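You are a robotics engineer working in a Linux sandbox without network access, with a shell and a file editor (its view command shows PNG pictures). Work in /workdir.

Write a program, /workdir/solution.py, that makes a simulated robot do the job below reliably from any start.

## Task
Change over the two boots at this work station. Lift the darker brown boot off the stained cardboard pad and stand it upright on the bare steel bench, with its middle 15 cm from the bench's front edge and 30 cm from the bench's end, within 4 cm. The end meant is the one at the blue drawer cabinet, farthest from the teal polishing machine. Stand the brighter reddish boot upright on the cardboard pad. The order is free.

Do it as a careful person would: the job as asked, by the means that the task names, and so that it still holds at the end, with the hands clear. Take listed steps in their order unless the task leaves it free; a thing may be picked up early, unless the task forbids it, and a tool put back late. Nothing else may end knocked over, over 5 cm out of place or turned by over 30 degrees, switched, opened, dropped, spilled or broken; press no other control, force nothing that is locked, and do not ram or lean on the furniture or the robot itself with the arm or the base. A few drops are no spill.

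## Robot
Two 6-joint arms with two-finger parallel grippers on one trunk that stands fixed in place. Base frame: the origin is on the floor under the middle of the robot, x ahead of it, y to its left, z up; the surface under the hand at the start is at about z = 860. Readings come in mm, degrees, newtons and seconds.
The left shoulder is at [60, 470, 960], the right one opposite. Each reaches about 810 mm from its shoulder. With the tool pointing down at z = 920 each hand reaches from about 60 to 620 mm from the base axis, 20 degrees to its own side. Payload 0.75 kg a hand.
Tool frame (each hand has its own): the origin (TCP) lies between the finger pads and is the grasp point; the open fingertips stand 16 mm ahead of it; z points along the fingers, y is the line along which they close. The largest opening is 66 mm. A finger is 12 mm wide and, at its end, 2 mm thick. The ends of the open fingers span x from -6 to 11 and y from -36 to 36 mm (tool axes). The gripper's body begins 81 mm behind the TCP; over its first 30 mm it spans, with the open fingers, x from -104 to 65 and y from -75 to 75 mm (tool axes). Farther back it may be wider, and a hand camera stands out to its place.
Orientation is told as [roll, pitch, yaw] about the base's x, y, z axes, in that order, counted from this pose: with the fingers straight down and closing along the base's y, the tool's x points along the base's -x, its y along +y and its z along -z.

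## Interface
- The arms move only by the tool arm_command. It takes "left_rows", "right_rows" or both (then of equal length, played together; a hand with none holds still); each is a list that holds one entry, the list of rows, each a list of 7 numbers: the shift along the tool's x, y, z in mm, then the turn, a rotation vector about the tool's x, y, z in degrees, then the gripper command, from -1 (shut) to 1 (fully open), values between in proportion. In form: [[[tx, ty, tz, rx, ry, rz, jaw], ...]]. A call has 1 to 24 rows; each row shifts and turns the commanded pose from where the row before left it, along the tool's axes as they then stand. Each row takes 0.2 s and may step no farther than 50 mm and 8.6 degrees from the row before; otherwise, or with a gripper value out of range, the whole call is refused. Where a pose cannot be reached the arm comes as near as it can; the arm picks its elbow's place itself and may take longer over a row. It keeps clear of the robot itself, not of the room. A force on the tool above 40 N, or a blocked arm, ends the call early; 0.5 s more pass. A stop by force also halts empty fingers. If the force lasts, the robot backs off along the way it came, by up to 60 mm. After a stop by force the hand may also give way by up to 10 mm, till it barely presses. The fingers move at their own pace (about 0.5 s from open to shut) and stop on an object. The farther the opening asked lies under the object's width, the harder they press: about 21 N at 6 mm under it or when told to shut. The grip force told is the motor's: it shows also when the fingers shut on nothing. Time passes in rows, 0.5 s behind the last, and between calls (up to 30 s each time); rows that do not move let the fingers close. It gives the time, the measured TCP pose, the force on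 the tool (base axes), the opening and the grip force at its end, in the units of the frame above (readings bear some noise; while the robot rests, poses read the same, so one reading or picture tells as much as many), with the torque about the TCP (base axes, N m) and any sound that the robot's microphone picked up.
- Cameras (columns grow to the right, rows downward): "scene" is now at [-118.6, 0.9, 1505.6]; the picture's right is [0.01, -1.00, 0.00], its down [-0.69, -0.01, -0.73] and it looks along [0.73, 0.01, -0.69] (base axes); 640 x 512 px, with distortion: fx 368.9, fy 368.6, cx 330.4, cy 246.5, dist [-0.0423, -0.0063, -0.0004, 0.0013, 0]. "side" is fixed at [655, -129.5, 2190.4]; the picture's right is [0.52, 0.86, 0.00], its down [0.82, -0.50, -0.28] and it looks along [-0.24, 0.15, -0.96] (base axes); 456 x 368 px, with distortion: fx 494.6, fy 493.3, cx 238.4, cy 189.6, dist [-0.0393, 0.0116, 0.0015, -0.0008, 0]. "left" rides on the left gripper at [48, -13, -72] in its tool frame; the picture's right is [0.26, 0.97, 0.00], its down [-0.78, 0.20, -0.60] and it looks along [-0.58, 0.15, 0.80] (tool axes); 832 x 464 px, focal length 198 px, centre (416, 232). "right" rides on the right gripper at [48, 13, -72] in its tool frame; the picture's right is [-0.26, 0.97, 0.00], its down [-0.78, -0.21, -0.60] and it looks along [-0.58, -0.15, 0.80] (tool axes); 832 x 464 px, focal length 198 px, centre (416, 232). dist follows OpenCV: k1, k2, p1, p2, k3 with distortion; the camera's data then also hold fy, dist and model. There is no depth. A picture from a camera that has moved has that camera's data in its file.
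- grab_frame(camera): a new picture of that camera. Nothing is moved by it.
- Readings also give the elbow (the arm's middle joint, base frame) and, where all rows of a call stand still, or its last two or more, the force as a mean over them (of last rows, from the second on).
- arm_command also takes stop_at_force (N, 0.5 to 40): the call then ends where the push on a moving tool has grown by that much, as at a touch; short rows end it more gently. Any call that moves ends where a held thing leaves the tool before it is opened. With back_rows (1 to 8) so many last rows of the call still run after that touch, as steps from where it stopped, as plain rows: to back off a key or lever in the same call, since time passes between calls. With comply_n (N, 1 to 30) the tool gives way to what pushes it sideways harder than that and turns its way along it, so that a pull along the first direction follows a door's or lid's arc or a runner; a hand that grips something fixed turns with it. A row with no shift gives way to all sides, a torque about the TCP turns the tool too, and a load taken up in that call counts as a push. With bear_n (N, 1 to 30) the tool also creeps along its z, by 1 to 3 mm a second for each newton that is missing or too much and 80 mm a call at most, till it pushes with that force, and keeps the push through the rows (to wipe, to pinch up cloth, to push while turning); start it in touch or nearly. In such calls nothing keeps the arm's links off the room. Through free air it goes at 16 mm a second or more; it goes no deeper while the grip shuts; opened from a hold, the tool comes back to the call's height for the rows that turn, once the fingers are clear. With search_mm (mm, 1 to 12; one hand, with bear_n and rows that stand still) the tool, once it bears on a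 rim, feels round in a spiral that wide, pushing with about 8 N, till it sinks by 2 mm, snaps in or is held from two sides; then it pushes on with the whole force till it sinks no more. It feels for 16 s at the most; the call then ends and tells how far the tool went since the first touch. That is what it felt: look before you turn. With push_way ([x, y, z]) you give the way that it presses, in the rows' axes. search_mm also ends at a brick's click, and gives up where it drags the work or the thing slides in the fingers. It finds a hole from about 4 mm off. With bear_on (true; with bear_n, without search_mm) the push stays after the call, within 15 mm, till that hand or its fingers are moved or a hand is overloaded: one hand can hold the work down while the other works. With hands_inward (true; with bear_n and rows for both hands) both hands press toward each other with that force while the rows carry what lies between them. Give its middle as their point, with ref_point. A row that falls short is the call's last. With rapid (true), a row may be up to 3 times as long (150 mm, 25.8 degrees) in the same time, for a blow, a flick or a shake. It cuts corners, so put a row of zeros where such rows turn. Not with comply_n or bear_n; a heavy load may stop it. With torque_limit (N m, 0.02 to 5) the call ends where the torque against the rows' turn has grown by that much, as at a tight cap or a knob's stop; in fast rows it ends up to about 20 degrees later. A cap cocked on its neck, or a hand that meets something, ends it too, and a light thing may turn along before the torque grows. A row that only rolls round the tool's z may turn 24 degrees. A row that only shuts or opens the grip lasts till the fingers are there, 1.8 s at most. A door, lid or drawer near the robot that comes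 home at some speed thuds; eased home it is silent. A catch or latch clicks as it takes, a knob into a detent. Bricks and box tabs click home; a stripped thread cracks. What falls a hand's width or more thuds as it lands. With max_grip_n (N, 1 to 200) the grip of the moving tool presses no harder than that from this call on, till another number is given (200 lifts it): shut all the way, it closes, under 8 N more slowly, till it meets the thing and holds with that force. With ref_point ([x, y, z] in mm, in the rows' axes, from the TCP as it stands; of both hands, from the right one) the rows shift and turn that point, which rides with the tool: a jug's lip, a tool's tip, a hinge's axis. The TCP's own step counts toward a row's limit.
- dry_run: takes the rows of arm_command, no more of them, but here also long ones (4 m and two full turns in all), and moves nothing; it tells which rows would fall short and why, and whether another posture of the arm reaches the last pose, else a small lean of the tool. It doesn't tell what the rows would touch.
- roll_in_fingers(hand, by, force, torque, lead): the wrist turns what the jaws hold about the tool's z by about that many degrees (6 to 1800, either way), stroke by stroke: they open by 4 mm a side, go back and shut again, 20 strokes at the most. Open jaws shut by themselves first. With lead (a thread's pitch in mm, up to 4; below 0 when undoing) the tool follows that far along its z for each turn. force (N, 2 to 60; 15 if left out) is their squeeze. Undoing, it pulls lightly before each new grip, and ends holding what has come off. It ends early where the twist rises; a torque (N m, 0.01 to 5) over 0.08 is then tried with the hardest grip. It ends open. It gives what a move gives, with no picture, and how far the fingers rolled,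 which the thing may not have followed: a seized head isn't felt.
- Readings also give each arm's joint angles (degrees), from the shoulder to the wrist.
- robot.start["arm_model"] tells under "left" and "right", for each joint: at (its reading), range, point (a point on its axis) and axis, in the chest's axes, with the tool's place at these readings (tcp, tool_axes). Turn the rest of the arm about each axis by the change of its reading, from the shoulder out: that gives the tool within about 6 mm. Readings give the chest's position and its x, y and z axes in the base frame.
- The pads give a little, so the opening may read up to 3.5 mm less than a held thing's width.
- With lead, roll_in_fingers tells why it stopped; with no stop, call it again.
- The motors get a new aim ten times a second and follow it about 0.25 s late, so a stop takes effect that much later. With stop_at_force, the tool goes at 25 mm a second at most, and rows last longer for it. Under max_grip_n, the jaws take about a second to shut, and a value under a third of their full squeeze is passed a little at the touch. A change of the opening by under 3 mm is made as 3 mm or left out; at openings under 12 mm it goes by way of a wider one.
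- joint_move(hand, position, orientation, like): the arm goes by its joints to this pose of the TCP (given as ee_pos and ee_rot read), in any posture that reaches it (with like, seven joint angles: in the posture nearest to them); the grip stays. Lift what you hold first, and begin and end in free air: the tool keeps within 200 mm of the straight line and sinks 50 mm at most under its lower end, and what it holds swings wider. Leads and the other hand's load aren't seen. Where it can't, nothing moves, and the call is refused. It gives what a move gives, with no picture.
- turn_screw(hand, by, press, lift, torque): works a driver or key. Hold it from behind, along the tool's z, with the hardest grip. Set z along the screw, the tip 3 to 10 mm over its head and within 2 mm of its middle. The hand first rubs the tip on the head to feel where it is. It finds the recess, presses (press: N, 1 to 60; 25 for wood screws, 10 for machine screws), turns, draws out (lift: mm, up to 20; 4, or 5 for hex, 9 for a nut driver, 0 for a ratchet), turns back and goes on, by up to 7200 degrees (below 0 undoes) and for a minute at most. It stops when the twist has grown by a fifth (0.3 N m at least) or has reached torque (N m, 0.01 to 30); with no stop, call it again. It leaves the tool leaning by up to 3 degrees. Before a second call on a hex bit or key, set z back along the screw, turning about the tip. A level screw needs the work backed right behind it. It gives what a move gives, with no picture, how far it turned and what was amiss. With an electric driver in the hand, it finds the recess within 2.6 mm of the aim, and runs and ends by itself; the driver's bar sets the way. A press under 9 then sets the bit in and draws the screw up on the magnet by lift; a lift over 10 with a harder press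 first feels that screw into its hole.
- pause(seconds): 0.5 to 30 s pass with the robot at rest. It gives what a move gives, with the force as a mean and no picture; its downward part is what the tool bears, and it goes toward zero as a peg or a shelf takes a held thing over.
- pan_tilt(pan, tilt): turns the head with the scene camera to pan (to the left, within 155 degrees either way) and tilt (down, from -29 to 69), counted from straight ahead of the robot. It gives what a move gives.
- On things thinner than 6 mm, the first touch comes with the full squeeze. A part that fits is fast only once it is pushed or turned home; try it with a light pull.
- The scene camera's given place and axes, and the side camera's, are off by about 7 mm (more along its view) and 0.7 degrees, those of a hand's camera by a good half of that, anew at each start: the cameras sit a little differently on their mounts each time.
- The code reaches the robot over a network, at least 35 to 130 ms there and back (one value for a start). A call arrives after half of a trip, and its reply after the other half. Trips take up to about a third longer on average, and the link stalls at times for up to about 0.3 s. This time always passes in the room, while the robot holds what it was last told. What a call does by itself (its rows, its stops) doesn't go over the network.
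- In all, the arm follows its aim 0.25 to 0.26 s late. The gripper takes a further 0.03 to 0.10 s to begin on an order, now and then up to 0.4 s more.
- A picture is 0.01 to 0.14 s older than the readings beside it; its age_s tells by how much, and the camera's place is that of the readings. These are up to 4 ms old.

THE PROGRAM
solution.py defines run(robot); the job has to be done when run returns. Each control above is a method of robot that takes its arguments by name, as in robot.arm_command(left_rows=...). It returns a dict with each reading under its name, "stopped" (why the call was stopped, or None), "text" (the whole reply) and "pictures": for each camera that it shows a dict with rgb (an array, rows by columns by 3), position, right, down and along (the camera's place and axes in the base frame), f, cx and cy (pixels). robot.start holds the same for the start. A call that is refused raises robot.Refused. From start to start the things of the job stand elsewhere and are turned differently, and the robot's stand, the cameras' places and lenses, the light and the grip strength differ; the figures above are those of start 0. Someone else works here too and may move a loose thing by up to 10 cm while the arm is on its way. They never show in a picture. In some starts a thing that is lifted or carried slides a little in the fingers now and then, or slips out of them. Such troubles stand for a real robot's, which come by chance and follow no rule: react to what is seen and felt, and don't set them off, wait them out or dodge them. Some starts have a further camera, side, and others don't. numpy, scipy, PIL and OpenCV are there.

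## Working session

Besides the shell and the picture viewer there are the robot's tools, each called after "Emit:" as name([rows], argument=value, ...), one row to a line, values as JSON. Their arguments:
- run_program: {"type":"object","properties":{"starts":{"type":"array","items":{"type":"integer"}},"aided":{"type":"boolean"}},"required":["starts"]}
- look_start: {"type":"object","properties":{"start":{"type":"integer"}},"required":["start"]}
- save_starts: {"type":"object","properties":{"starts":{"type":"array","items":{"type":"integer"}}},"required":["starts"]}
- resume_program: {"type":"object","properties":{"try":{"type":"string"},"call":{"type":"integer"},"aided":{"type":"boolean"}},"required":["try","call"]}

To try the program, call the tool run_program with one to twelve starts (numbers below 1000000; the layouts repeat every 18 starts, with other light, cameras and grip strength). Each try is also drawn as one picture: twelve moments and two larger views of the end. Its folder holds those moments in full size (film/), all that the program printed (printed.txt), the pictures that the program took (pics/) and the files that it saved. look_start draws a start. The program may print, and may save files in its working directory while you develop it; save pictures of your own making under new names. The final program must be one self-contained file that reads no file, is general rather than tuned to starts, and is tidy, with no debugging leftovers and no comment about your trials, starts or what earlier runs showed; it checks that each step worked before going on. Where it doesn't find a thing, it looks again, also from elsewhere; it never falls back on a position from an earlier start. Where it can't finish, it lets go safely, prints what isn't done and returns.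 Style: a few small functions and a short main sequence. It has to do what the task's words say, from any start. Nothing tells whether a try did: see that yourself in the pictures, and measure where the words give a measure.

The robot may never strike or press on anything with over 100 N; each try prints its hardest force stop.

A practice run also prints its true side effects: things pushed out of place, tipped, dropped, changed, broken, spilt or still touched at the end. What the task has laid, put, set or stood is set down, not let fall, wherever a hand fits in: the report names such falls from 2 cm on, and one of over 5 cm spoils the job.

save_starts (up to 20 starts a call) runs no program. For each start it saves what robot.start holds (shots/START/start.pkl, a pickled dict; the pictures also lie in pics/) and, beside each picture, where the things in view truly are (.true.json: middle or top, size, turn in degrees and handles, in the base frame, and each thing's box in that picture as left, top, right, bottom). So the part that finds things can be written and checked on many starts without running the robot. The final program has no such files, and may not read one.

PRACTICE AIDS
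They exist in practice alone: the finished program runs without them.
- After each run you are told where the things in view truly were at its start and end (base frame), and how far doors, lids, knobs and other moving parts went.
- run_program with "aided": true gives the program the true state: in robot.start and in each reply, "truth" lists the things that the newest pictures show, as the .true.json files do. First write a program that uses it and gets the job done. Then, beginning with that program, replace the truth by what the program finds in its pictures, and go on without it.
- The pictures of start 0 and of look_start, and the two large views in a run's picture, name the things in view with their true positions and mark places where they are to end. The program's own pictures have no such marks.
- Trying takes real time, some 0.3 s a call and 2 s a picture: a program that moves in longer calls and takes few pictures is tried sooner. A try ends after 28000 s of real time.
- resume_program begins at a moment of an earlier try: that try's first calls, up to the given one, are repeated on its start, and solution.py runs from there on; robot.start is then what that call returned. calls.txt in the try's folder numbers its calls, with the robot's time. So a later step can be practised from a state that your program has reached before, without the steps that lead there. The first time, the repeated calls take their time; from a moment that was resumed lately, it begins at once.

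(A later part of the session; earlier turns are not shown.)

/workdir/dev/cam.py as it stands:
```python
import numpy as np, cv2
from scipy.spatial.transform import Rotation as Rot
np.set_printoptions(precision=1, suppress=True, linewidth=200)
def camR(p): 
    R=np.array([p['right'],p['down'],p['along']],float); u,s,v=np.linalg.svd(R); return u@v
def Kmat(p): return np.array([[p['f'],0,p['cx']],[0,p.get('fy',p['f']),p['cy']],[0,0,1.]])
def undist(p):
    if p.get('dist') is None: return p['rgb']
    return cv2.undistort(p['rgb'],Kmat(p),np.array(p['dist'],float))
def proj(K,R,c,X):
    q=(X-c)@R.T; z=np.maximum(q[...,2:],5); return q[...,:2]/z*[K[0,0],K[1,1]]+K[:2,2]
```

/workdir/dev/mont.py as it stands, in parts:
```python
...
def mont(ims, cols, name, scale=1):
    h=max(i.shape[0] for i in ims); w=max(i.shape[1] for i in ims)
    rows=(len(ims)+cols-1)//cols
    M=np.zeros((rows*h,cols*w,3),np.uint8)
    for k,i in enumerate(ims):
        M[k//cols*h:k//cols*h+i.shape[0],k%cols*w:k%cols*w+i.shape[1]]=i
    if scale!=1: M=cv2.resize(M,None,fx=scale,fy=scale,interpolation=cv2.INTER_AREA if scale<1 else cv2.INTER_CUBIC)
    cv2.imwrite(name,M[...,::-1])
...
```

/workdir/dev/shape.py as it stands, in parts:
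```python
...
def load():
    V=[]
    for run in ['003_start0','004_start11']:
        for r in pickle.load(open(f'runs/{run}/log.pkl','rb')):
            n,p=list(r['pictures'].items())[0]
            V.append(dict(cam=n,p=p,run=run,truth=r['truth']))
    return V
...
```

View /workdir/dev/a.png

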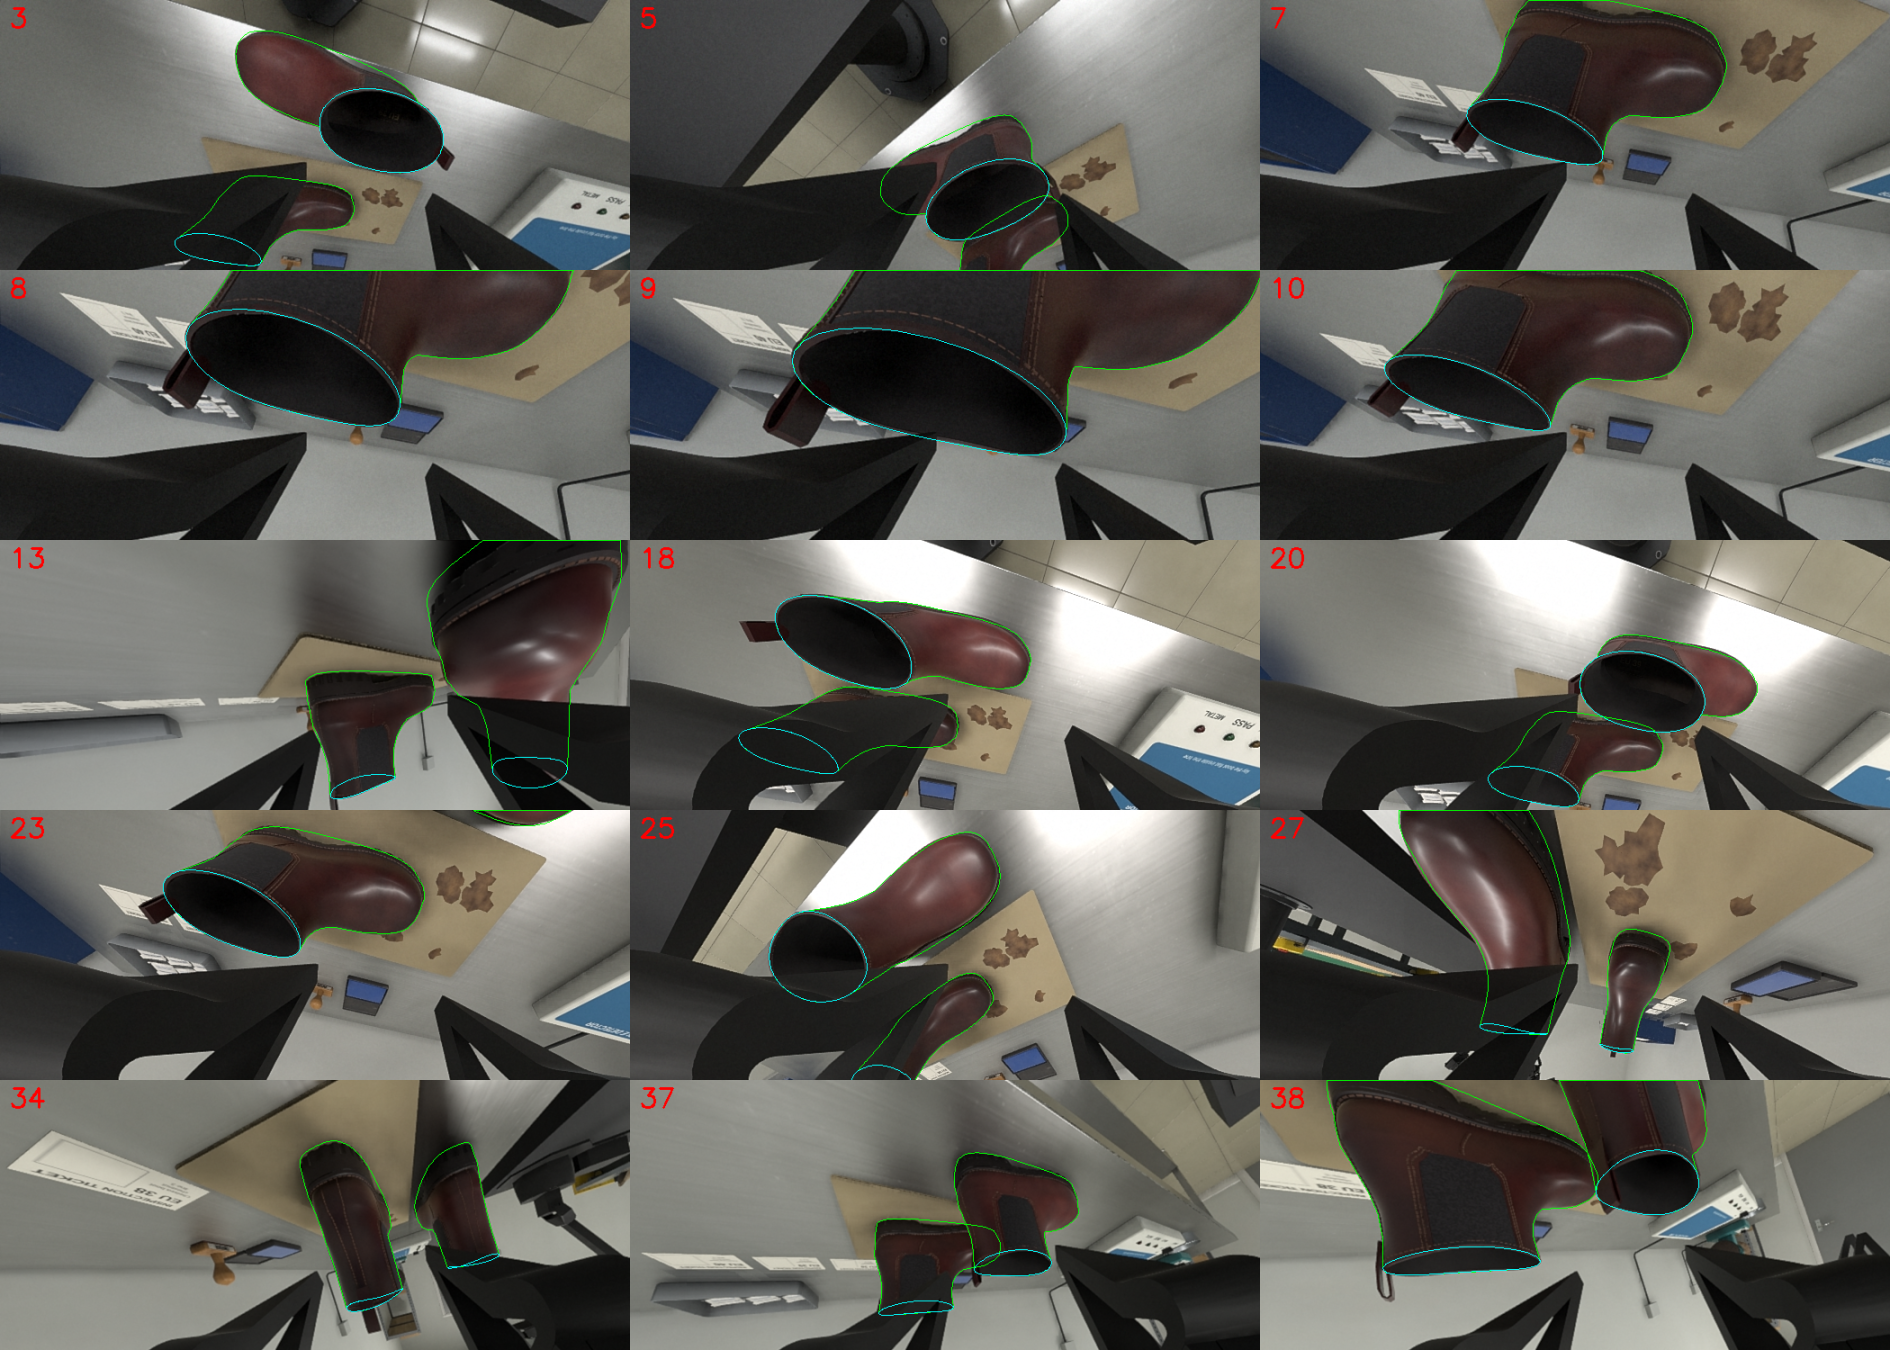

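```bash
cd /workdir; cat > dev/t2.py <<'E'
import sys,pickle; sys.path.insert(0,'dev')
from cam import *; from mont import mont
DOWN=np.diag([-1.,1,-1])
ims=[]
F=np.array([[-7,0,17],[12,0,17],[-7,4,17],[12,4,17],[-17,0,-60],[18,0,-60],[-15,34,-48],[17,34,-48],[17,38,-62],[-15,38,-62],[13,14,-15]],float)
for s in [0,2,5,7,11,16]:
    d=pickle.load(open(f'shots/{s}/start.pkl','rb'))
    for h in('left','right'):
        p=d['pictures'][h]; im=np.clip(p['rgb']*1.8,0,255).astype(np.uint8)
        R=Rot.from_euler('xyz',d[h+'_ee_rot'],degrees=True).as_matrix()@DOWN; t=np.array(d[h+'_ee_pos'])
        print(s,h,(p['position']-t)@R,p['f'],p['along']@R*100)
        for sg in(-1,1):
            X=(F+[0,33,0])*[1,sg,1]@R.T+t
            uv=proj(Kmat(p),camR(p),p['position'],X); cv2.polylines(im,[cv2.convexHull(uv.round().astype(np.int32))],True,(0,255,0),2)
        ims.append(im[100:])
mont(ims,4,'dev/a.png',0.55)
E
python3 dev/t2.py
```

```text
0 left [ 48.3 -13.  -72.9] 198.4 [-57.7  15.2  80.2]
0 right [ 48.1  12.8 -73.5] 198.4 [-57.7 -15.3  80.2]
2 left [ 48.  -12.2 -72.9] 198.4 [-57.6  15.3  80.3]
2 right [ 48.9  13.1 -73.7] 198.4 [-57.7 -15.2  80.3]
5 left [ 48.8 -13.  -73. ] 198.4 [-57.6  15.4  80.3]
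5 right [ 47.9  12.3 -73.7] 198.4 [-57.6 -15.1  80.4]
7 left [ 48.3 -13.3 -72.9] 198.4 [-57.7  15.3  80.3]
7 right [ 47.5  12.5 -74. ] 198.4 [-57.7 -15.2  80.2]
11 left [ 47.9 -12.1 -72.8] 198.4 [-57.6  15.   80.3]
11 right [ 48.2  13.2 -73.3] 198.4 [-57.5 -15.4  80.4]
16 left [ 47.6 -13.1 -72.1] 198.4 [-57.6  15.5  80.2]
16 right [ 47.7  13.4 -74.1] 198.4 [-57.7 -15.1  80.3]
```

View /workdir/dev/a.png

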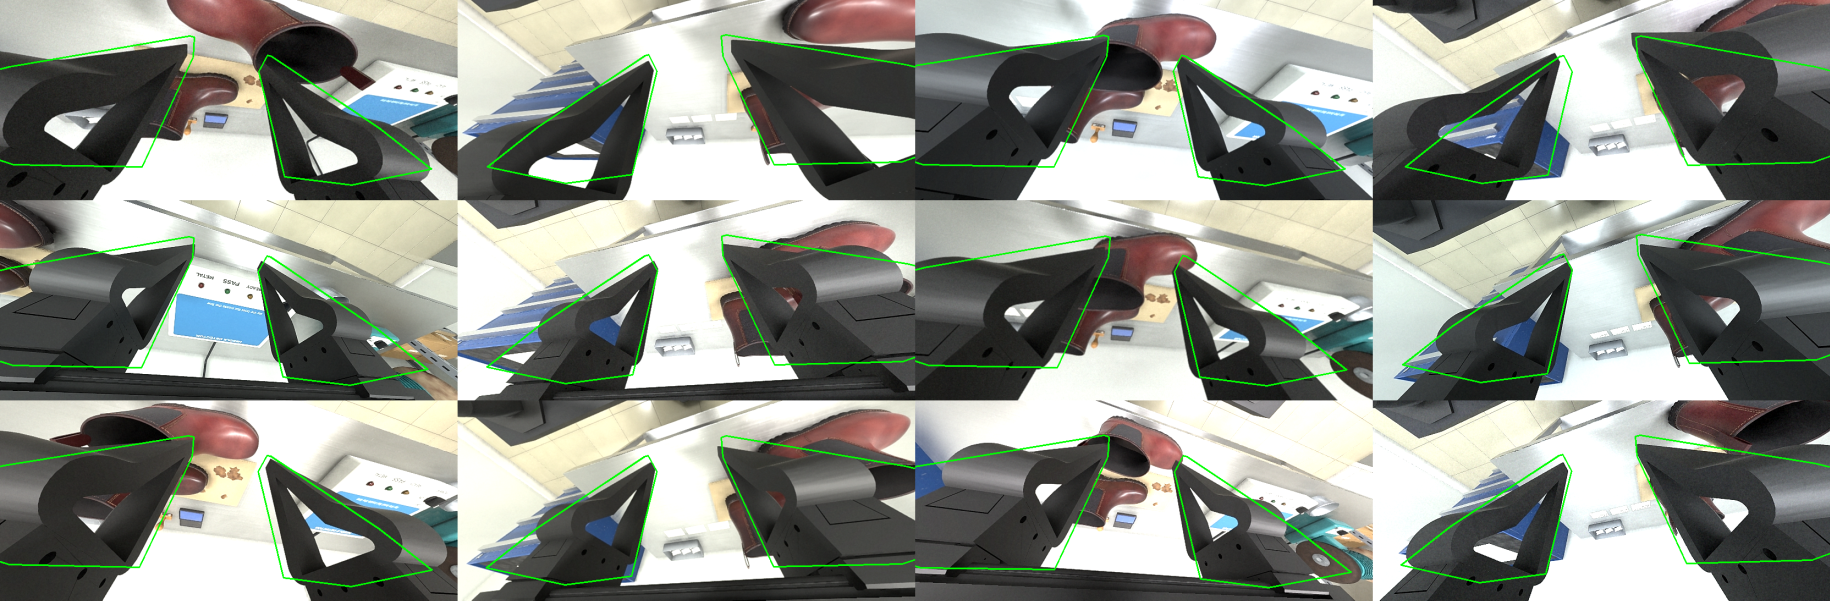

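```bash
cd /workdir; cat > dev/finger.py <<'E'
import sys,pickle; sys.path.insert(0,'dev')
from cam import *; from mont import mont
from scipy.optimize import least_squares
from scipy.ndimage import map_coordinates
DOWN=np.diag([-1.,1,-1])
V=[]
for s in range(18):
    d=pickle.load(open(f'shots/{s}/start.pkl','rb'))
    for h in('left','right'):
        p=d['pictures'][h]
        R=Rot.from_euler('xyz',d[h+'_ee_rot'],degrees=True).as_matrix()@DOWN; t=np.array(d[h+'_ee_pos'])
        G=p['rgb'][...,1].astype(np.float32); lev=np.percentile(G,80)
        V.append(dict(s=s,h=h,K=Kmat(p),R=camR(p)@R,c=(p['position']-t)@R,im=p['rgb'],g=cv2.GaussianBlur(np.sqrt(np.clip(G/lev,0,.75)),(0,0),.7),d=np.zeros(3)))
# per finger: tip x lo, x hi, thickness ; base (z=-15) x lo, x hi, thickness ; inner offsets
x0=np.array([-6,6,2,-9,10,14,0,0]*2,float)
def pts(x,sg):
    a=x[:8] if sg<0 else x[8:]
    tip=np.array([[a[0],33+a[6],16],[a[1],33+a[6],16],[a[1],33+a[6]+a[2],16],[a[0],33+a[6]+a[2],16]]); b=np.array([[a[3],33+a[7],-15],[a[4],33+a[7],-15],[a[4],33+a[7]+a[5],-15],[a[3],33+a[7]+a[5],-15]])
    u=np.linspace(0,.9,14)[:,None,None]; e=(tip*(1-u)+b*u).reshape(-1,3)
    w=np.linspace(.15,.85,5)[:,None,None]; t=(tip*(1-w)+np.roll(tip,1,0)*w).reshape(-1,3)
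    return np.concatenate([e,t,b])*[1,sg,1]
at=lambda A,q: map_coordinates(A,[q[...,1],q[...,0]],order=1)
def match(v,x,rad):
    out=[]
    for sg in(-1,1):
        uv=proj(v['K'],v['R'],v['c']+v['d'],pts(x,sg)); m=np.zeros(v['g'].shape,np.float32)
        cv2.fillConvexPoly(m,cv2.convexHull((uv*16).round().astype(np.int32)),1,shift=4); m=cv2.GaussianBlur(m,(0,0),1.2); gy,gx=np.gradient(m)
        idx=np.where(at(m,uv[:-4])<.8)[0]; n=-np.stack([at(gx,uv[idx]),at(gy,uv[idx])],1); n/=np.linalg.norm(n,axis=1,keepdims=True)+1e-9
        s=np.arange(-rad,rad+.01,.25); q=uv[idx,None]+s[:,None]*n[:,None]; e=at(v['g'],q+1.5*n[:,None])-at(v['g'],q-1.5*n[:,None]); k=e.argmax(1); good=(e.max(1)>.15)&(k>0)&(k<len(s)-1)
        out.append((sg,idx[good],q[np.arange(len(k)),k][good],n[good]))
    return out
def res(v,d,x,M): return np.concatenate([((proj(v['K'],v['R'],v['c']+d,pts(x,sg)[i])-q)*n).sum(1) for sg,i,q,n in M]+[d/6])
x=x0.copy()
for it,rad in enumerate([20,14,10,7,5,4,4,3,3]):
    Ms=[match(v,x,rad) for v in V]
    for v,M in zip(V,Ms): v['d']=least_squares(lambda d:res(v,d,x,M),v['d'],loss='cauchy',f_scale=max(1,rad/5)).x
    if it>1:
        def f(y):
            D=y[16:].reshape(-1,3); return np.concatenate([res(v,d,y[:16],M) for v,d,M in zip(V,D,Ms)]+[(y[:16]-x0)/np.tile([2,2,1,4,4,4,.3,1],2),(y[:8]-y[8:16])*3,D.mean(0)*3])
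        r=least_squares(f,np.r_[x,np.ravel([v['d'] for v in V])],loss='soft_l1',f_scale=.7,max_nfev=6); x=r.x[:16]
        for v,d in zip(V,r.x[16:].reshape(-1,3)): v['d']=d
        print(x,np.median(abs(r.fun)))
ims=[]
for v in V:
    print(v['s'],v['h'],v['d'],'cam',v['R']@v['d'])
    im=np.clip(v['im']*1.6,0,255).astype(np.uint8)
    for sg in(-1,1): cv2.polylines(im,[cv2.convexHull((16*proj(v['K'],v['R'],v['c']+v['d'],pts(x,sg))).round().astype(np.int32))],True,(0,255,0),1,shift=4)
    ims.append(im[150:330,240:600])
mont(ims[:20],5,'dev/a.png')
print(np.std([v['R']@v['d'] for v in V],0))
E
time python3 dev/finger.py
```

```text
[ -4.5   5.1   2.5 -13.3  11.5  12.5  -0.3   1.9  -4.3   5.3   2.5 -12.7  11.6  13.3  -0.4   1.6] 0.32067134008050885
[ -2.5   7.    2.1 -12.7  13.2  13.1   0.1   2.6  -2.4   7.3   2.1 -12.5  13.4  13.3  -0.    2.7] 0.2536189449690274
[ -2.6   6.9   1.9 -13.   13.1  13.2   0.2   2.7  -2.5   7.2   1.8 -12.9  13.2  13.4   0.    2.8] 0.2510829492725903
[ -2.6   7.    1.7 -13.2  13.1  13.    0.1   2.8  -2.5   7.3   1.7 -12.8  13.3  13.1   0.    2.8] 0.2535707474322127
[ -2.6   7.    1.7 -13.2  13.2  13.    0.1   2.8  -2.5   7.3   1.6 -12.8  13.3  13.1   0.    2.8] 0.25535297397483026
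[ -2.7   7.    1.6 -13.2  13.1  12.9   0.2   2.8  -2.5   7.3   1.6 -12.8  13.4  13.    0.    2.8] 0.2519392526528711
[ -2.7   7.    1.5 -13.2  13.2  12.7   0.1   2.8  -2.5   7.3   1.5 -12.8  13.4  12.9   0.    2.8] 0.2510599350485381
0 left [-0.   3.3  5.5] cam [ 3.2 -2.6  5. ]
0 right [-4.7 -3.7 11.3] cam [-2.4 -2.3 12.3]
1 left [-4.3  2.1  8.5] cam [ 0.9 -1.3  9.6]
1 right [-2.  -2.8  2. ] cam [-2.2  0.9  3.2]
2 left [-2.2 -0.8 -1.5] cam [-1.4  2.5 -0.1]
2 right [-10.7   4.5   2.7] cam [7.1 5.7 7.7]
3 left [ 2.3 -3.8 -4.1] cam [-3.1 -0.1 -5.2]
3 right [ 0.9  0.5 -2.6] cam [ 0.3  0.8 -2.6]
4 left [-1.9 -1.9 -3.5] cam [-2.3  3.1 -2. ]
4 right [-3.  -5.9  0.3] cam [-5.   3.3  2.8]
5 left [ 4.5 -0.  -8.3] cam [ 1.1  1.5 -9.2]
5 right [ 4.1 -0.1 -5. ] cam [-1.2 -0.2 -6.3]
6 left [-2.  -0.2  1.1] cam [-0.7  0.9  2. ]
6 right [-1.3 -4.7  7.2] cam [-4.2 -2.3  7.2]
7 left [ 4.8  2.6 -0.5] cam [ 3.7 -2.9 -2.8]
7 right [ 3.2 -1.4 -0.2] cam [-2.2 -2.1 -1.9]
8 left [ 0.4  2.4 -4.9] cam [ 2.4  3.2 -3.8]
8 right [ 1.7  4.7 -0.2] cam [ 4.1 -2.2 -1.8]
9 left [-0.1 -0.2  1.6] cam [-0.2 -0.9  1.4]
9 right [1.8 2.4 3.5] cam [ 1.8 -3.9  1.4]
10 left [ 1.2  3.3 -3.4] cam [ 3.4  1.8 -2.9]
10 right [-0.   0.8 -8.6] cam [ 0.7  5.  -7. ]
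11 left [-4.1 -2.1  3.6] cam [-3.1  0.7  4.9]
11 right [ 4.8  3.3 -5.7] cam [ 1.9 -1.  -7.8]
12 left [-2.   1.2 -3.4] cam [ 0.6  3.8 -1.4]
12 right [-0.1  1.7  3.3] cam [ 1.7 -2.2  2.4]
13 left [ 1.8  1.7 -0.3] cam [ 2.1 -0.9 -1. ]
13 right [-4.5  0.1  6.8] cam [ 1.3 -0.6  8. ]
14 left [1.8 3.3 0.7] cam [ 3.7 -1.1  0.1]
14 right [ 1.6 -2.6 -3.8] cam [-2.9  1.5 -3.6]
15 left [ 0.6 -0.5 -2.2] cam [-0.4  0.7 -2.1]
15 right [ 0.9  3.  -0.1] cam [ 2.7 -1.2 -1. ]
16 left [ 2.3  3.3 -2.9] cam [ 3.8  0.6 -3.2]
16 right [0.5 0.4 3.2] cam [ 0.3 -2.4  2.2]
17 left [1.6 3.7 3.8] cam [ 4.  -2.7  2.7]
17 right [-2.8  1.4  2.3] cam [2.1 0.5 3.2]
[2.7 2.3 4.9]
real	0m15.270s
user	0m17.644s
sys	0m0.660s
```

View /workdir/dev/a.png

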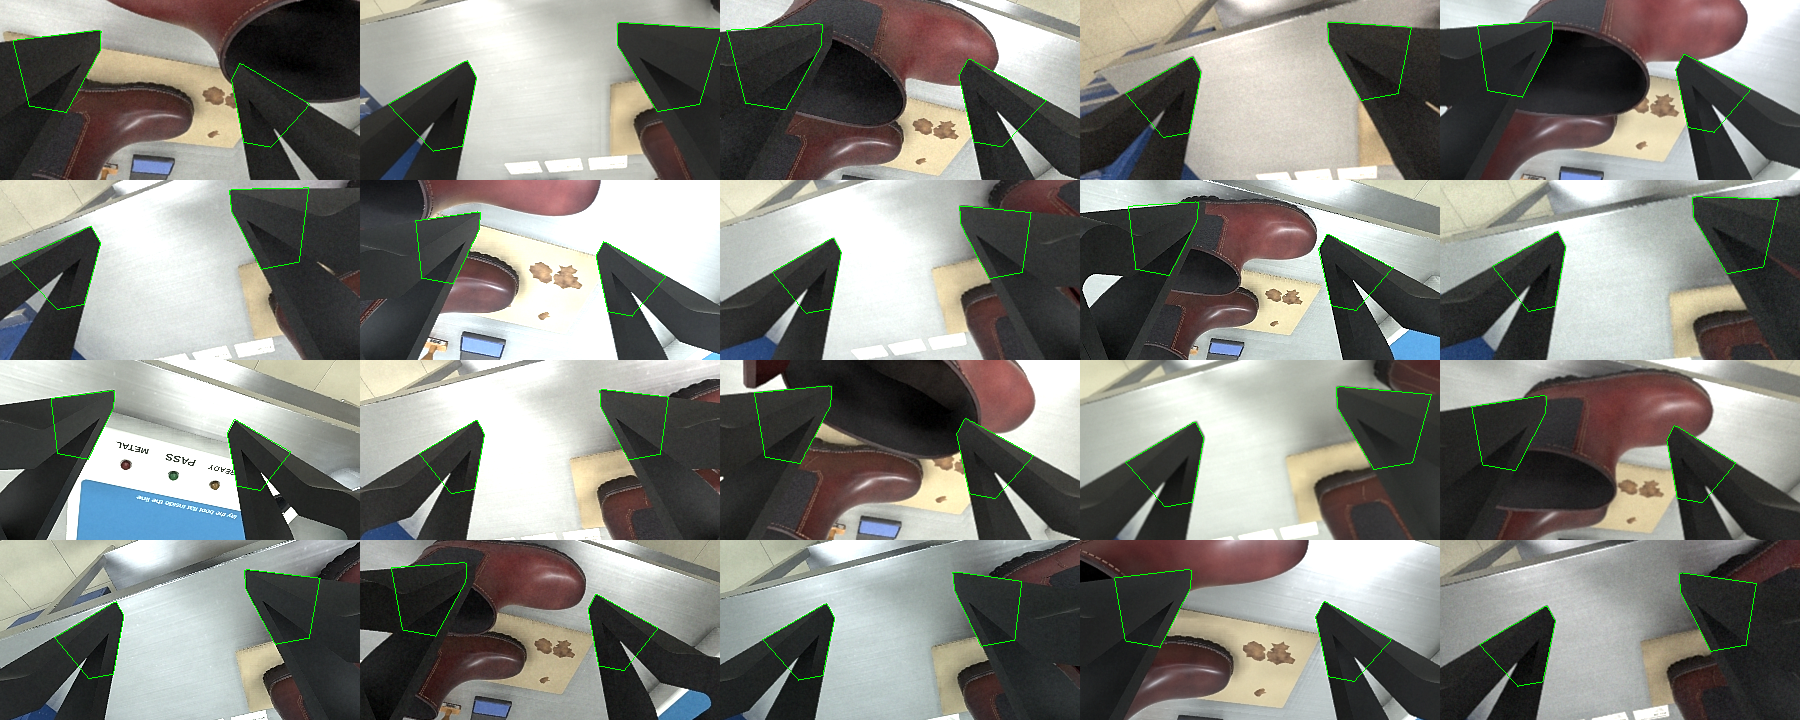

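```bash
cd /workdir; cat > dev/core.py <<'E'
"""Changes over two boots: the dark one to its place on the bench, the reddish one onto the pad.

Lengths are in mm and angles in degrees; a pose is a 4 x 4 matrix in the base frame.
"""
from collections import namedtuple

import cv2
import numpy as np
from scipy.ndimage import map_coordinates
from scipy.spatial.transform import Rotation

BENCH_Z = 860
PAD_Z = BENCH_Z + 4

# The boot's frame: origin under its middle, x to the toe, z up.
# Level cuts through it: height, back, front, half width at the back and at the front.
BOOT_CUTS = np.array([
    [0, -129, 125, 38, 52], [28, -132, 133, 42, 51], [40, -132, 130, 42, 48],
    [52, -133, 125, 41, 48], [64, -133, 103, 40, 43], [76, -130, 46, 39, 39],
    [88, -128, 26, 39, 39], [102, -125, 12, 38, 39], [120, -124, 0, 38, 39],
    [142, -125, -6, 38, 39], [167, -129, -6, 38, 38]], float)
# The front of the shaft is pinched: it lies about over the centre of mass.
GRIP = np.array([-8.0, 0.0, 157.0])

Model = namedtuple('Model', 'parts points')  # convex pieces, and points on the surface


# ---------------------------------------------------------------- geometry

def frame(position=(0, 0, 0), turn=(0, 0, 0)):
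    pose = np.eye(4)
    pose[:3, :3] = Rotation.from_rotvec(turn, degrees=True).as_matrix()
    pose[:3, 3] = position
    return pose


def upright(x, y, z, yaw):
    return frame((x, y, z), (0, 0, yaw))


def transform(pose, points):
    return np.asarray(points) @ pose[:3, :3].T + pose[:3, 3]


def turn_of(pose):
    return Rotation.from_matrix(pose[:3, :3]).as_rotvec(degrees=True)


def yaw_of(pose):
    return np.degrees(np.arctan2(pose[1, 0], pose[0, 0]))


def wrap(angle, period=360):
    return (angle + period / 2) % period - period / 2


def between(a, b, shares):
    return np.concatenate([a + (b - a) * share for share in shares])


def boot_model():
    angle = np.linspace(0, 2 * np.pi, 40, endpoint=False)
    rings = []
    for z, back, front, back_width, front_width in BOOT_CUTS:
        roundness = 0.6 + 0.33 * min(1, z / 120)
        c, s = (np.sign(v) * abs(v) ** roundness for v in (np.cos(angle), np.sin(angle)))
        u = (c + 1) / 2
        rings.append(np.stack([back + (front - back) * u,
                               s * (back_width + (front_width - back_width) * u), z + 0 * u], 1))
    rings[-1][:, 2] += 2 * c + 6.3 * c ** 2  # the rim rises at the front and back
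    pairs = list(zip(rings, rings[1:]))
    return Model([np.vstack(pair) for pair in pairs],
                 np.vstack([between(a, b, (0, 0.5)) for a, b in pairs] + [rings[-1]]))


def fingertip_model():
    tip = np.array([[-2.6, 33.1, 16], [7.1, 33.1, 16], [7.1, 34.6, 16], [-2.6, 34.6, 16]])
    root = np.array([[-13.2, 35.8, -15], [13.2, 35.8, -15], [13.2, 48.6, -15], [-13.2, 48.6, -15]])
    part = np.vstack([tip, root])
    points = np.vstack([between(tip, root, np.linspace(0, 0.85, 12)),
                        between(tip, np.roll(tip, 1, 0), (0.25, 0.5, 0.75))])
    mirror = [1, -1, 1]
    return Model([part, part * mirror], np.vstack([points, points * mirror]))


BOOT = boot_model()
FINGERTIPS = fingertip_model()


# ---------------------------------------------------------------- pictures

def sample(image, pixels):
    return map_coordinates(image, [pixels[..., 1], pixels[..., 0]], order=1)


def camera_pose(picture):
    pose = frame(picture['position'])
    pose[:3, :3] = Rotation.from_matrix(
        np.array([picture['right'], picture['down'], picture['along']]).T).as_matrix()
    return pose


class View:
    """A picture freed of lens distortion, colour cast and exposure."""

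    def __init__(self, picture):
        self.pose = camera_pose(picture)
        self.focal = np.array([picture['f'], picture.get('fy') or picture['f']])
        self.centre = np.array([picture['cx'], picture['cy']])
        rgb = np.ascontiguousarray(picture['rgb'])
        if picture.get('dist') is not None:
            lens = np.diag([*self.focal, 1.0])
            lens[:2, 2] = self.centre
            rgb = cv2.undistort(rgb, lens, np.array(picture['dist'], float))
        green = rgb[..., 1]
        low, high = np.percentile(green, [65, 95])
        white = np.median(rgb[(green >= low) & (green <= high)], axis=0)
        self.rgb = cv2.GaussianBlur((rgb / white).astype(np.float32), (0, 0), 0.7)
        self.light = np.sqrt(np.clip(self.rgb[..., 1], 0, 0.6))

    def project(self, points):
        local = (points - self.pose[:3, 3]) @ self.pose[:3, :3]
        return local[..., :2] / np.maximum(local[..., 2:], 5) * self.focal + self.centre

    def cover(self, parts, pose=np.eye(4), margin=0):
        """The pixels that these convex pieces cover."""
        mask = np.zeros(self.light.shape, np.uint8)
        for part in parts:
            corners = np.round(16 * self.project(transform(pose, part))).astype(np.int32)
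            cv2.fillConvexPoly(mask, cv2.convexHull(corners), 1, shift=4)
        return cv2.dilate(mask, np.ones((2 * margin + 1,) * 2, np.uint8))


def match_outline(view, model, pose, free, reach):
    """Pairs the model's outline with dark-to-light edges of the picture.

    Gives the model's points, their edges, the outward normals and the number of points tried.
    """
    mask = cv2.GaussianBlur(view.cover(model.parts, pose).astype(np.float32), (0, 0), 1.2)
    pixels = view.project(transform(pose, model.points))
    visible = (sample(mask, pixels) < 0.85) & (sample(free, pixels) > 0.99)
    points, pixels = model.points[visible], pixels[visible]
    normals = np.stack([sample(mask, pixels - d) - sample(mask, pixels + d) for d in np.eye(2)], 1)
    normals /= np.linalg.norm(normals, axis=1, keepdims=True) + 1e-9
    offsets = np.arange(-reach, reach + 0.1, 0.25)
    line = pixels[:, None] + offsets[:, None] * normals[:, None]
    step = 1.25 * normals[:, None]
    rise = sample(view.light, line + step) - sample(view.light, line - step)
    rise *= sample(free, line) > 0.99
    best = rise.argmax(1)
    found = (rise.max(1) > 0.08) & (best > 0) & (best < len(offsets) - 1)
    edges = line[np.arange(len(best)), best]
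    return points[found], edges[found], normals[found], len(points)


def fit_outline(view, model, guess, pivot, spread, reaches, hidden=None):
    """Moves the model from the guess, about its pivot, till its outline lies on the picture's.

    spread is how far the guess may be off, in three shifts and three turns.
    Gives the pose and the share of the visible outline that fits.
    """
    free = np.zeros(view.light.shape, np.float32)
    free[3:-3, 3:-3] = 1
    if hidden is not None:
        free[hidden > 0] = 0

    def posed(change):
        return guess @ frame(pivot + change[:3] * spread[:3], change[3:] * spread[3:]) @ frame(-pivot)

    def misses(change):
        return ((view.project(transform(posed(change), points)) - edges) * normals).sum(1)

    change, spread = np.zeros(6), np.array(spread, float)
    for reach in reaches:
        points, edges, normals, tried = match_outline(view, model, posed(change), free, reach)
        for _ in range(4):
            miss = misses(change)
            slope = np.stack([(misses(change + d) - miss) * 1e3 for d in np.eye(6) / 1e3], 1)
            scale = max(1, reach / 4)
            weighted = slope.T / (scale ** 2 + miss ** 2)
            change -= np.linalg.solve(weighted @ slope + np.eye(6), weighted @ miss + change)
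    return posed(change), np.sum(abs(misses(change)) < 1.5) / max(tried, 30)


# ---------------------------------------------------------------- arms

def tool_pose(reading, hand):
    pose = frame(reading[hand + '_ee_pos'])
    pose[:3, :3] = Rotation.from_euler('xyz', reading[hand + '_ee_rot'], degrees=True).as_matrix()
    return pose @ frame(turn=(0, 180, 0))


def finger_parts():
    part = np.array([[-7, 32, 18], [11, 32, 18], [11, 38, 18], [-7, 38, 18],
                     [-22, 33, -60], [22, 33, -60], [22, 75, -45], [-22, 75, -45]], float)
    return [part, part * [1, -1, 1]]


class Arm:
    def __init__(self, robot, hand):
        self.robot, self.hand = robot, hand
        self.reading = robot.start
        self.aim = self.pose
        self.jaw = 1.0
        self.mount = np.linalg.inv(self.pose) @ camera_pose(robot.start['pictures'][hand])
        self.mount_error = np.eye(4)

    @property
    def pose(self):
        return tool_pose(self.reading, self.hand)

    def send(self, rows, **options):
        for first in range(0, len(rows), 24):
            self.reading = self.robot.arm_command(
                **{self.hand + '_rows': [rows[first:first + 24]]}, **options)
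            if self.reading['stopped']:
                self.aim = self.pose
                return False
        return True

    def move(self, *targets, step=40, turn_step=7, **options):
        rows = []
        for target in targets:
            shift = target[:3, 3] - self.aim[:3, 3]
            turn = turn_of(np.linalg.inv(self.aim) @ target)
            count = int(max(np.linalg.norm(shift) / step, np.linalg.norm(turn) / turn_step)) + 1
            for _ in range(count):
                row = np.r_[shift @ self.aim[:3, :3], turn] / count
                self.aim = self.aim @ frame(row[:3], row[3:])
                rows.append([*row.tolist(), self.jaw])
        return self.send(rows, **options)

    def grip(self, jaw):
        self.jaw = jaw
        return self.send([[0, 0, 0, 0, 0, 0, jaw]] * 2)

    def look(self):
        """The hand camera's view and the tool's pose at that moment."""
        view = View(self.robot.grab_frame(camera=self.hand)['pictures'][self.hand])
        tool = view.pose @ np.linalg.inv(self.mount)
        view.pose = tool @ self.mount_error @ self.mount
        return view, tool

    def calibrate(self):
        view, tool = self.look()
        seen, share = fit_outline(view, FINGERTIPS, tool, np.zeros(3), (5, 5, 5, 0, 0, 0), (20, 14, 9, 5, 3, 3))
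        self.mount_error = np.linalg.inv(seen) @ tool
        return share
E
cat > dev/e3.py <<'E'
np.set_printoptions(precision=1, suppress=True, linewidth=200)
def truth(robot,name,tag=''):
    r=robot.grab_frame(camera='scene')
    t=[t for t in r['truth'] if name in t['name']][0]
    print('   TRUTH',tag,t['centre'],t['yaw'],'tilt',t['tilt'],t['foot_top_z']); return t
def show(a,tag):
    r,h=a.reading,a.hand
    print(tag,'t',r['time_s'],'pos',a.pose[:3,3],'lag',a.pose[:3,3]-a.aim[:3,3],turn_of(a.pose@np.linalg.inv(a.aim)),'F',r[h+'_wrist_force'],'w',r[h+'_grip_width'],r[h+'_grasp_force'],r['stopped'])
def hold(side,tilt): return frame(GRIP,(0,0,90*side))@frame(turn=(0,180-tilt,0))
def shifted(p,d): return frame(d)@p
def pick(robot,a,name,side,tilt):
    t=truth(robot,name); boot=upright(*t['centre'][:2],t['foot_top_z'][0],t['yaw'])
    H=hold(side,tilt)
    a.move(shifted(boot@H@frame((0,0,-110)),(0,0,20)),boot@H@frame((0,0,-100))); show(a,'hover')
    t=truth(robot,name); boot=upright(*t['centre'][:2],t['foot_top_z'][0],t['yaw'])
    for back in (100,60,0):
        v,tool=a.look()
        boot,share=fit_outline(v,BOOT,boot,GRIP,(12,12,10,4,4,5),(25,18,12,8,5,3,3),v.cover(finger_parts(),tool,3))
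        print(' fit',back,share.round(2),'grip',transform(boot,GRIP),turn_of(boot@frame(turn=(0,0,-t['yaw']))),'grip in tool',transform(np.linalg.inv(tool)@boot,GRIP))
        if back==0: break
        target=boot@H@frame((0,0,-60 if back==100 else 0))
        a.move(target@np.linalg.inv(tool)@a.aim if back==60 else target,step=15); show(a,'approach')
    a.grip(-1); show(a,'shut'); truth(robot,name,'shut'); a.look()
    a.move(shifted(a.aim,(0,0,40)),step=10); show(a,'lift'); truth(robot,name,'lift'); a.look()
def turned(p,d,yaw):
    q=frame(turn=(0,0,yaw))@p; q[:3,3]=p[:3,3]+d; return q
def put(robot,a,name,dz):
    for k in range(3):
        a.move(shifted(a.aim,(0,0,-dz/3)),step=6); show(a,'down'); truth(robot,name,'down')
    a.grip(1); show(a,'open'); truth(robot,name,'open')
    a.move(a.aim@frame((0,0,-90)),step=15); show(a,'out'); truth(robot,name,'out')
def run(robot):
    L,R=Arm(robot,'left'),Arm(robot,'right')
    PL=frame((330,520,1150))@frame(turn=(0,140,0)); PR=frame((330,-450,1150))@frame(turn=(0,140,0))
    L.move(shifted(L.aim,(0,0,60)),PL); R.move(PR)
    for a in(L,R): print('calib',a.calibrate(),a.mount_error[:3,3])
    pick(robot,L,'dark',-1,35)
    for d,y in (((-30,-90,0),-30),((-80,-80,0),-40)):
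        L.move(turned(L.aim,d,y),step=15,turn_step=4); show(L,'carry'); truth(robot,'dark','carry')
    put(robot,L,'dark',50)
    L.move(shifted(L.aim,(0,0,30)),PL)
    pick(robot,R,'dark',1,30)
    R.move(turned(R.aim,(-20,-180,0),-60),step=15,turn_step=4); show(R,'carry'); truth(robot,'dark','carry')
    put(robot,R,'dark',46)
E
cat dev/core.py dev/e3.py > solution.py; python3 -c "import solution"
```

```text
(no output)
```

Emit:
run_program(starts=[3], aided=true)

```text
start 3: the program ran to its end; ended at 52 s after 59 calls; force stops 0; side effects: none; picture: runs/005_start3/film.png
truly, at the start (base frame, mm): dark right boot middle [579.0, 129.0, 962.0], turned 90.0 degrees; reddish left boot middle [373.0, 189.0, 959.0], turned 94.0 degrees; stained cardboard pad middle [590.0, 180.0, 862.0], turned 90.0 degrees
truly, at the end (base frame, mm): dark right boot middle [431.0, -241.0, 958.0], turned -55.0 degrees; finishing bench top top [642.0, 700.0, 860.0], turned -90.0 degrees; reddish left boot middle [368.0, 192.0, 959.0], turned 90.0 degrees; stained cardboard pad middle [608.0, 144.0, 862.0], turned 89.0 degrees; inspection ticket middle [740.0, -270.0, 860.0], turned -89.0 degrees; inspection ticket middle [740.0, -160.0, 860.0], turned -87.0 degrees
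 t 24.9 pos [ 469.8  -43.5 1016.1] lag [ 1.4 -0.5  8.3] [-0.8 -0.2  0.7] F [-2.3, 3.8, 3.8] w 66.0 0.1 None
   TRUTH open [476.0, -68.0, 964.0] 8.0 tilt 4 [858.0, 1071.0]
out t 26.9 pos [ 437.5    4.8 1058. ] lag [  1.9  -3.9 -15.7] [1.4 0.8 0. ] F [13.1, -17.8, 3.8] w 66.0 0.1 None
   TRUTH out [474.0, -72.0, 962.0] 4.0 tilt 1 [860.0, 1064.0]
   TRUTH  [474.0, -72.0, 962.0] 4.0 tilt 1 [860.0, 1064.0]
hover t 34.1 pos [ 470.3 -126.1 1112.6] lag [ 0.8 -3.7  9. ] [ 0.5 -0.1  0.1] F [4.9, 2.0, 9.7] w 66.0 0.1 None
   TRUTH  [474.0, -72.0, 962.0] 4.0 tilt 1 [860.0, 1064.0]
 fit 100 0.83 grip [ 460.2  -70.6 1020.7] [ 0.2 -1.6  3.2] grip in tool [ -1.    5.4 106.5]
approach t 35.4 pos [ 463.5 -102.6 1076.2] lag [ 1.  -2.   3.6] [ 0.5  0.5 -0.2] F [9.7, 4.3, 8.9] w 66.0 0.0 None
 fit 60 0.72 grip [ 462.1  -68.4 1020.3] [-1.1 -1.8  4.3] grip in tool [-0.4 -2.4 65.5]
approach t 37.1 pos [ 461.2  -68.7 1023.2] lag [-0.7 -1.8  6.7] [ 0.9 -0.1 -0.3] F [-0.5, -0.9, 4.4] w 66.0 0.1 None
 fit 0 0.77 grip [ 464.9  -71.6 1021.1] [-0.4 -1.2  4.4] grip in tool [ 4.5 -3.9 -0.3]
shut t 38.5 pos [ 461.8  -68.3 1020.8] lag [-0.1 -1.4  4.3] [ 0.7 -0.3  0.2] F [-5.8, -5.5, -0.3] w 8.7 33.1 None
   TRUTH shut [471.0, -72.0, 962.0] 6.0 tilt 1 [862.0, 1062.0]
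lift t 40.4 pos [ 460.3  -70.3 1051.3] lag [-1.6 -3.4 -5.2] [-0.3  0.6  0. ] F [-25.1, -17.9, -16.3] w 7.5 32.5 None
   TRUTH lift [462.0, -74.0, 992.0] 1.0 tilt 7 [876.0, 1107.0]
carry t 44.1 pos [ 443.1 -244.6 1042.4] lag [  1.2   2.3 -14.1] [-0.3  2.3  0.9] F [16.1, 8.4, 1.5] w 7.3 32.5 None
   TRUTH carry [438.0, -248.0, 986.0] -58.0 tilt 7 [870.0, 1101.0]
down t 45.3 pos [ 442.1 -246.5 1029.5] lag [  0.2   0.4 -11.7] [-0.3  2.   0.5] F [13.1, 8.3, 0.5] w 7.3 32.8 None
   TRUTH down [438.0, -249.0, 973.0] -58.0 tilt 7 [857.0, 1089.0]
down t 46.6 pos [ 440.5 -247.3 1025.5] lag [-1.4 -0.4 -0.3] [0.5 1.  0.1] F [7.7, 5.8, 11.7] w 7.3 32.6 None
   TRUTH down [436.0, -250.0, 969.0] -58.0 tilt 7 [853.0, 1085.0]
down t 47.8 pos [ 437.8 -241.7 1022.8] lag [-4.1  5.2 12.3] [ 2.1  0.3 -0.5] F [2.0, 7.6, 20.8] w 8.3 33.1 None
   TRUTH down [434.0, -246.0, 966.0] -58.0 tilt 5 [856.0, 1077.0]
open t 50.0 pos [ 436.9 -240.1 1022.5] lag [-5.   6.8 12. ] [ 2.   0.3 -0.5] F [0.7, 0.2, 0.4] w 66.0 0.0 None
   TRUTH open [432.0, -241.0, 958.0] -56.0 tilt 0 [860.0, 1057.0]
out t 52.0 pos [ 406.  -270.2 1080.5] lag [-0.8  0.7 -9.3] [0.1 1.6 0.3] F [-1.3, 0.3, -9.5] w 66.0 0.1 None
   TRUTH out [431.0, -241.0, 958.0] -55.0 tilt 0 [860.0, 1057.0]
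```

```bash
cd /workdir; head -n 32 runs/005_start3/printed.txt; ls runs/005_start3/pics/*.png | xargs -n1 basename | tr '\n' ' '
```

```text
calib 1.0 [ 1.9 -3.7 -2.7]
calib 0.71875 [ 0.5  0.3 -1.9]
   TRUTH  [579.0, 129.0, 962.0] 90.0 tilt 0 [864.0, 1061.0]
hover t 8.7 pos [ 521.   121.5 1108.9] lag [-0.6  0.5  6. ] [-0.5 -0.3 -0.1] F [2.3, -2.9, 6.9] w 66.0 0.0 None
   TRUTH  [579.0, 129.0, 962.0] 90.0 tilt 0 [864.0, 1061.0]
 fit 100 0.88 grip [ 584.3  129.6 1019.5] [3.3 0.8 1.9] grip in tool [ -0.3   9.4 109. ]
approach t 10.1 pos [ 548.8  124.7 1069.2] lag [-1.9 -0.9  0.1] [-0.3  0.2 -0.1] F [-20.3, 18.6, -11.1] w 66.0 0.0 None
 fit 60 0.62 grip [ 576.8  126.  1017.9] [ 3.7 -7.3  8.6] grip in tool [ 5.7 -2.6 58.2]
approach t 11.5 pos [ 578.6  127.3 1025. ] lag [0.2 0.3 7.2] [-0.7  0.2  0.1] F [2.9, -2.3, 7.0] w 66.0 0.0 None
 fit 0 0.49 grip [ 583.3  124.  1020.8] [ 3.2 -4.1  6.9] grip in tool [ 0.2 -4.1  5.8]
shut t 13.0 pos [ 578.4  124.8 1025.5] lag [-0.  -2.2  7.7] [-0.3 -0.5 -0.2] F [2.7, -3.9, 7.8] w 10.7 33.1 None
   TRUTH shut [579.0, 129.0, 962.0] 74.0 tilt 0 [864.0, 1061.0]
lift t 14.7 pos [ 577.4  125.2 1050.6] lag [-1.  -1.8 -7.2] [ 0.4  1.  -0.1] F [-23.7, 23.3, -14.6] w 8.7 32.9 None
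   TRUTH lift [581.0, 122.0, 987.0] 77.0 tilt 9 [868.0, 1107.0]
carry t 16.9 pos [ 548.7   38.2 1030.8] lag [  0.3   1.2 -27. ] [2.4 2.  0.4] F [-8.2, 7.9, -12.0] w 8.5 33.2 None
   TRUTH carry [553.0, 34.0, 971.0] 48.0 tilt 6 [860.0, 1082.0]
carry t 19.8 pos [ 470.7  -41.7 1035.6] lag [  2.3   1.3 -22.2] [2.5 1.2 0.2] F [-11.8, 13.6, -13.1] w 7.8 32.8 None
   TRUTH carry [474.0, -53.0, 981.0] 11.0 tilt 10 [864.0, 1097.0]
down t 21.0 pos [ 470.1  -43.4 1028.6] lag [  1.7  -0.4 -12.5] [ 1.9  0.4 -0.4] F [16.6, -19.6, 8.4] w 7.7 32.8 None
   TRUTH down [475.0, -55.0, 974.0] 10.0 tilt 10 [860.0, 1088.0]
down t 22.2 pos [ 466.4  -45.6 1023.1] lag [-2.  -2.6 -1.4] [ 0.8 -0.5 -0.7] F [12.8, -18.6, 10.7] w 8.2 32.9 None
   TRUTH down [475.0, -56.0, 969.0] 9.0 tilt 9 [864.0, 1075.0]
down t 23.4 pos [ 466.6  -46.5 1021.5] lag [-1.8 -3.5 13.7] [-0.3 -1.2 -0.6] F [8.0, -11.9, 16.8] w 8.2 33.3 None
   TRUTH down [476.0, -57.0, 968.0] 9.0 tilt 10 [860.0, 1077.0]
open t 24.9 pos [ 469.8  -43.5 1016.1] lag [ 1.4 -0.5  8.3] [-0.8 -0.2  0.7] F [-2.3, 3.8, 3.8] w 66.0 0.1 None
   TRUTH open [476.0, -68.0, 964.0] 8.0 tilt 4 [858.0, 1071.0]
out t 26.9 pos [ 437.5    4.8 1058. ] lag [  1.9  -3.9 -15.7] [1.4 0.8 0. ] F [13.1, -17.8, 3.8] w 66.0 0.1 None
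   TRUTH out [474.0, -72.0, 962.0] 4.0 tilt 1 [860.0, 1064.0]
   TRUTH  [474.0, -72.0, 962.0] 4.0 tilt 1 [860.0, 1064.0]
hover t 34.1 pos [ 470.3 -126.1 1112.6] lag [ 0.8 -3.7  9. ] [ 0.5 -0.1  0.1] F [4.9, 2.0, 9.7] w 66.0 0.1 None
   TRUTH  [474.0, -72.0, 962.0] 4.0 tilt 1 [860.0, 1064.0]
 fit 100 0.83 grip [ 460.2  -70.6 1020.7] [ 0.2 -1.6  3.2] grip in tool [ -1.    5.4 106.5]
000_left.png 000_right.png 000_scene.png 000_side.png 004_left.png 005_right.png 006_scene.png 008_scene.png 009_left.png 011_left.png 013_left.png 015_scene.png 016_left.png 018_scene.png 019_left.png 021_scene.png 023_scene.png 025_scene.png 027_scene.png 029_scene.png 031_scene.png 033_scene.png 035_scene.png 037_scene.png 038_right.png 040_right.png 042_right.png 044_scene.png 045_right.png 047_scene.png 048_right.png 050_scene.png 052_scene.png 054_scene.png 056_scene.png 058_scene.png 060_scene.png 
```

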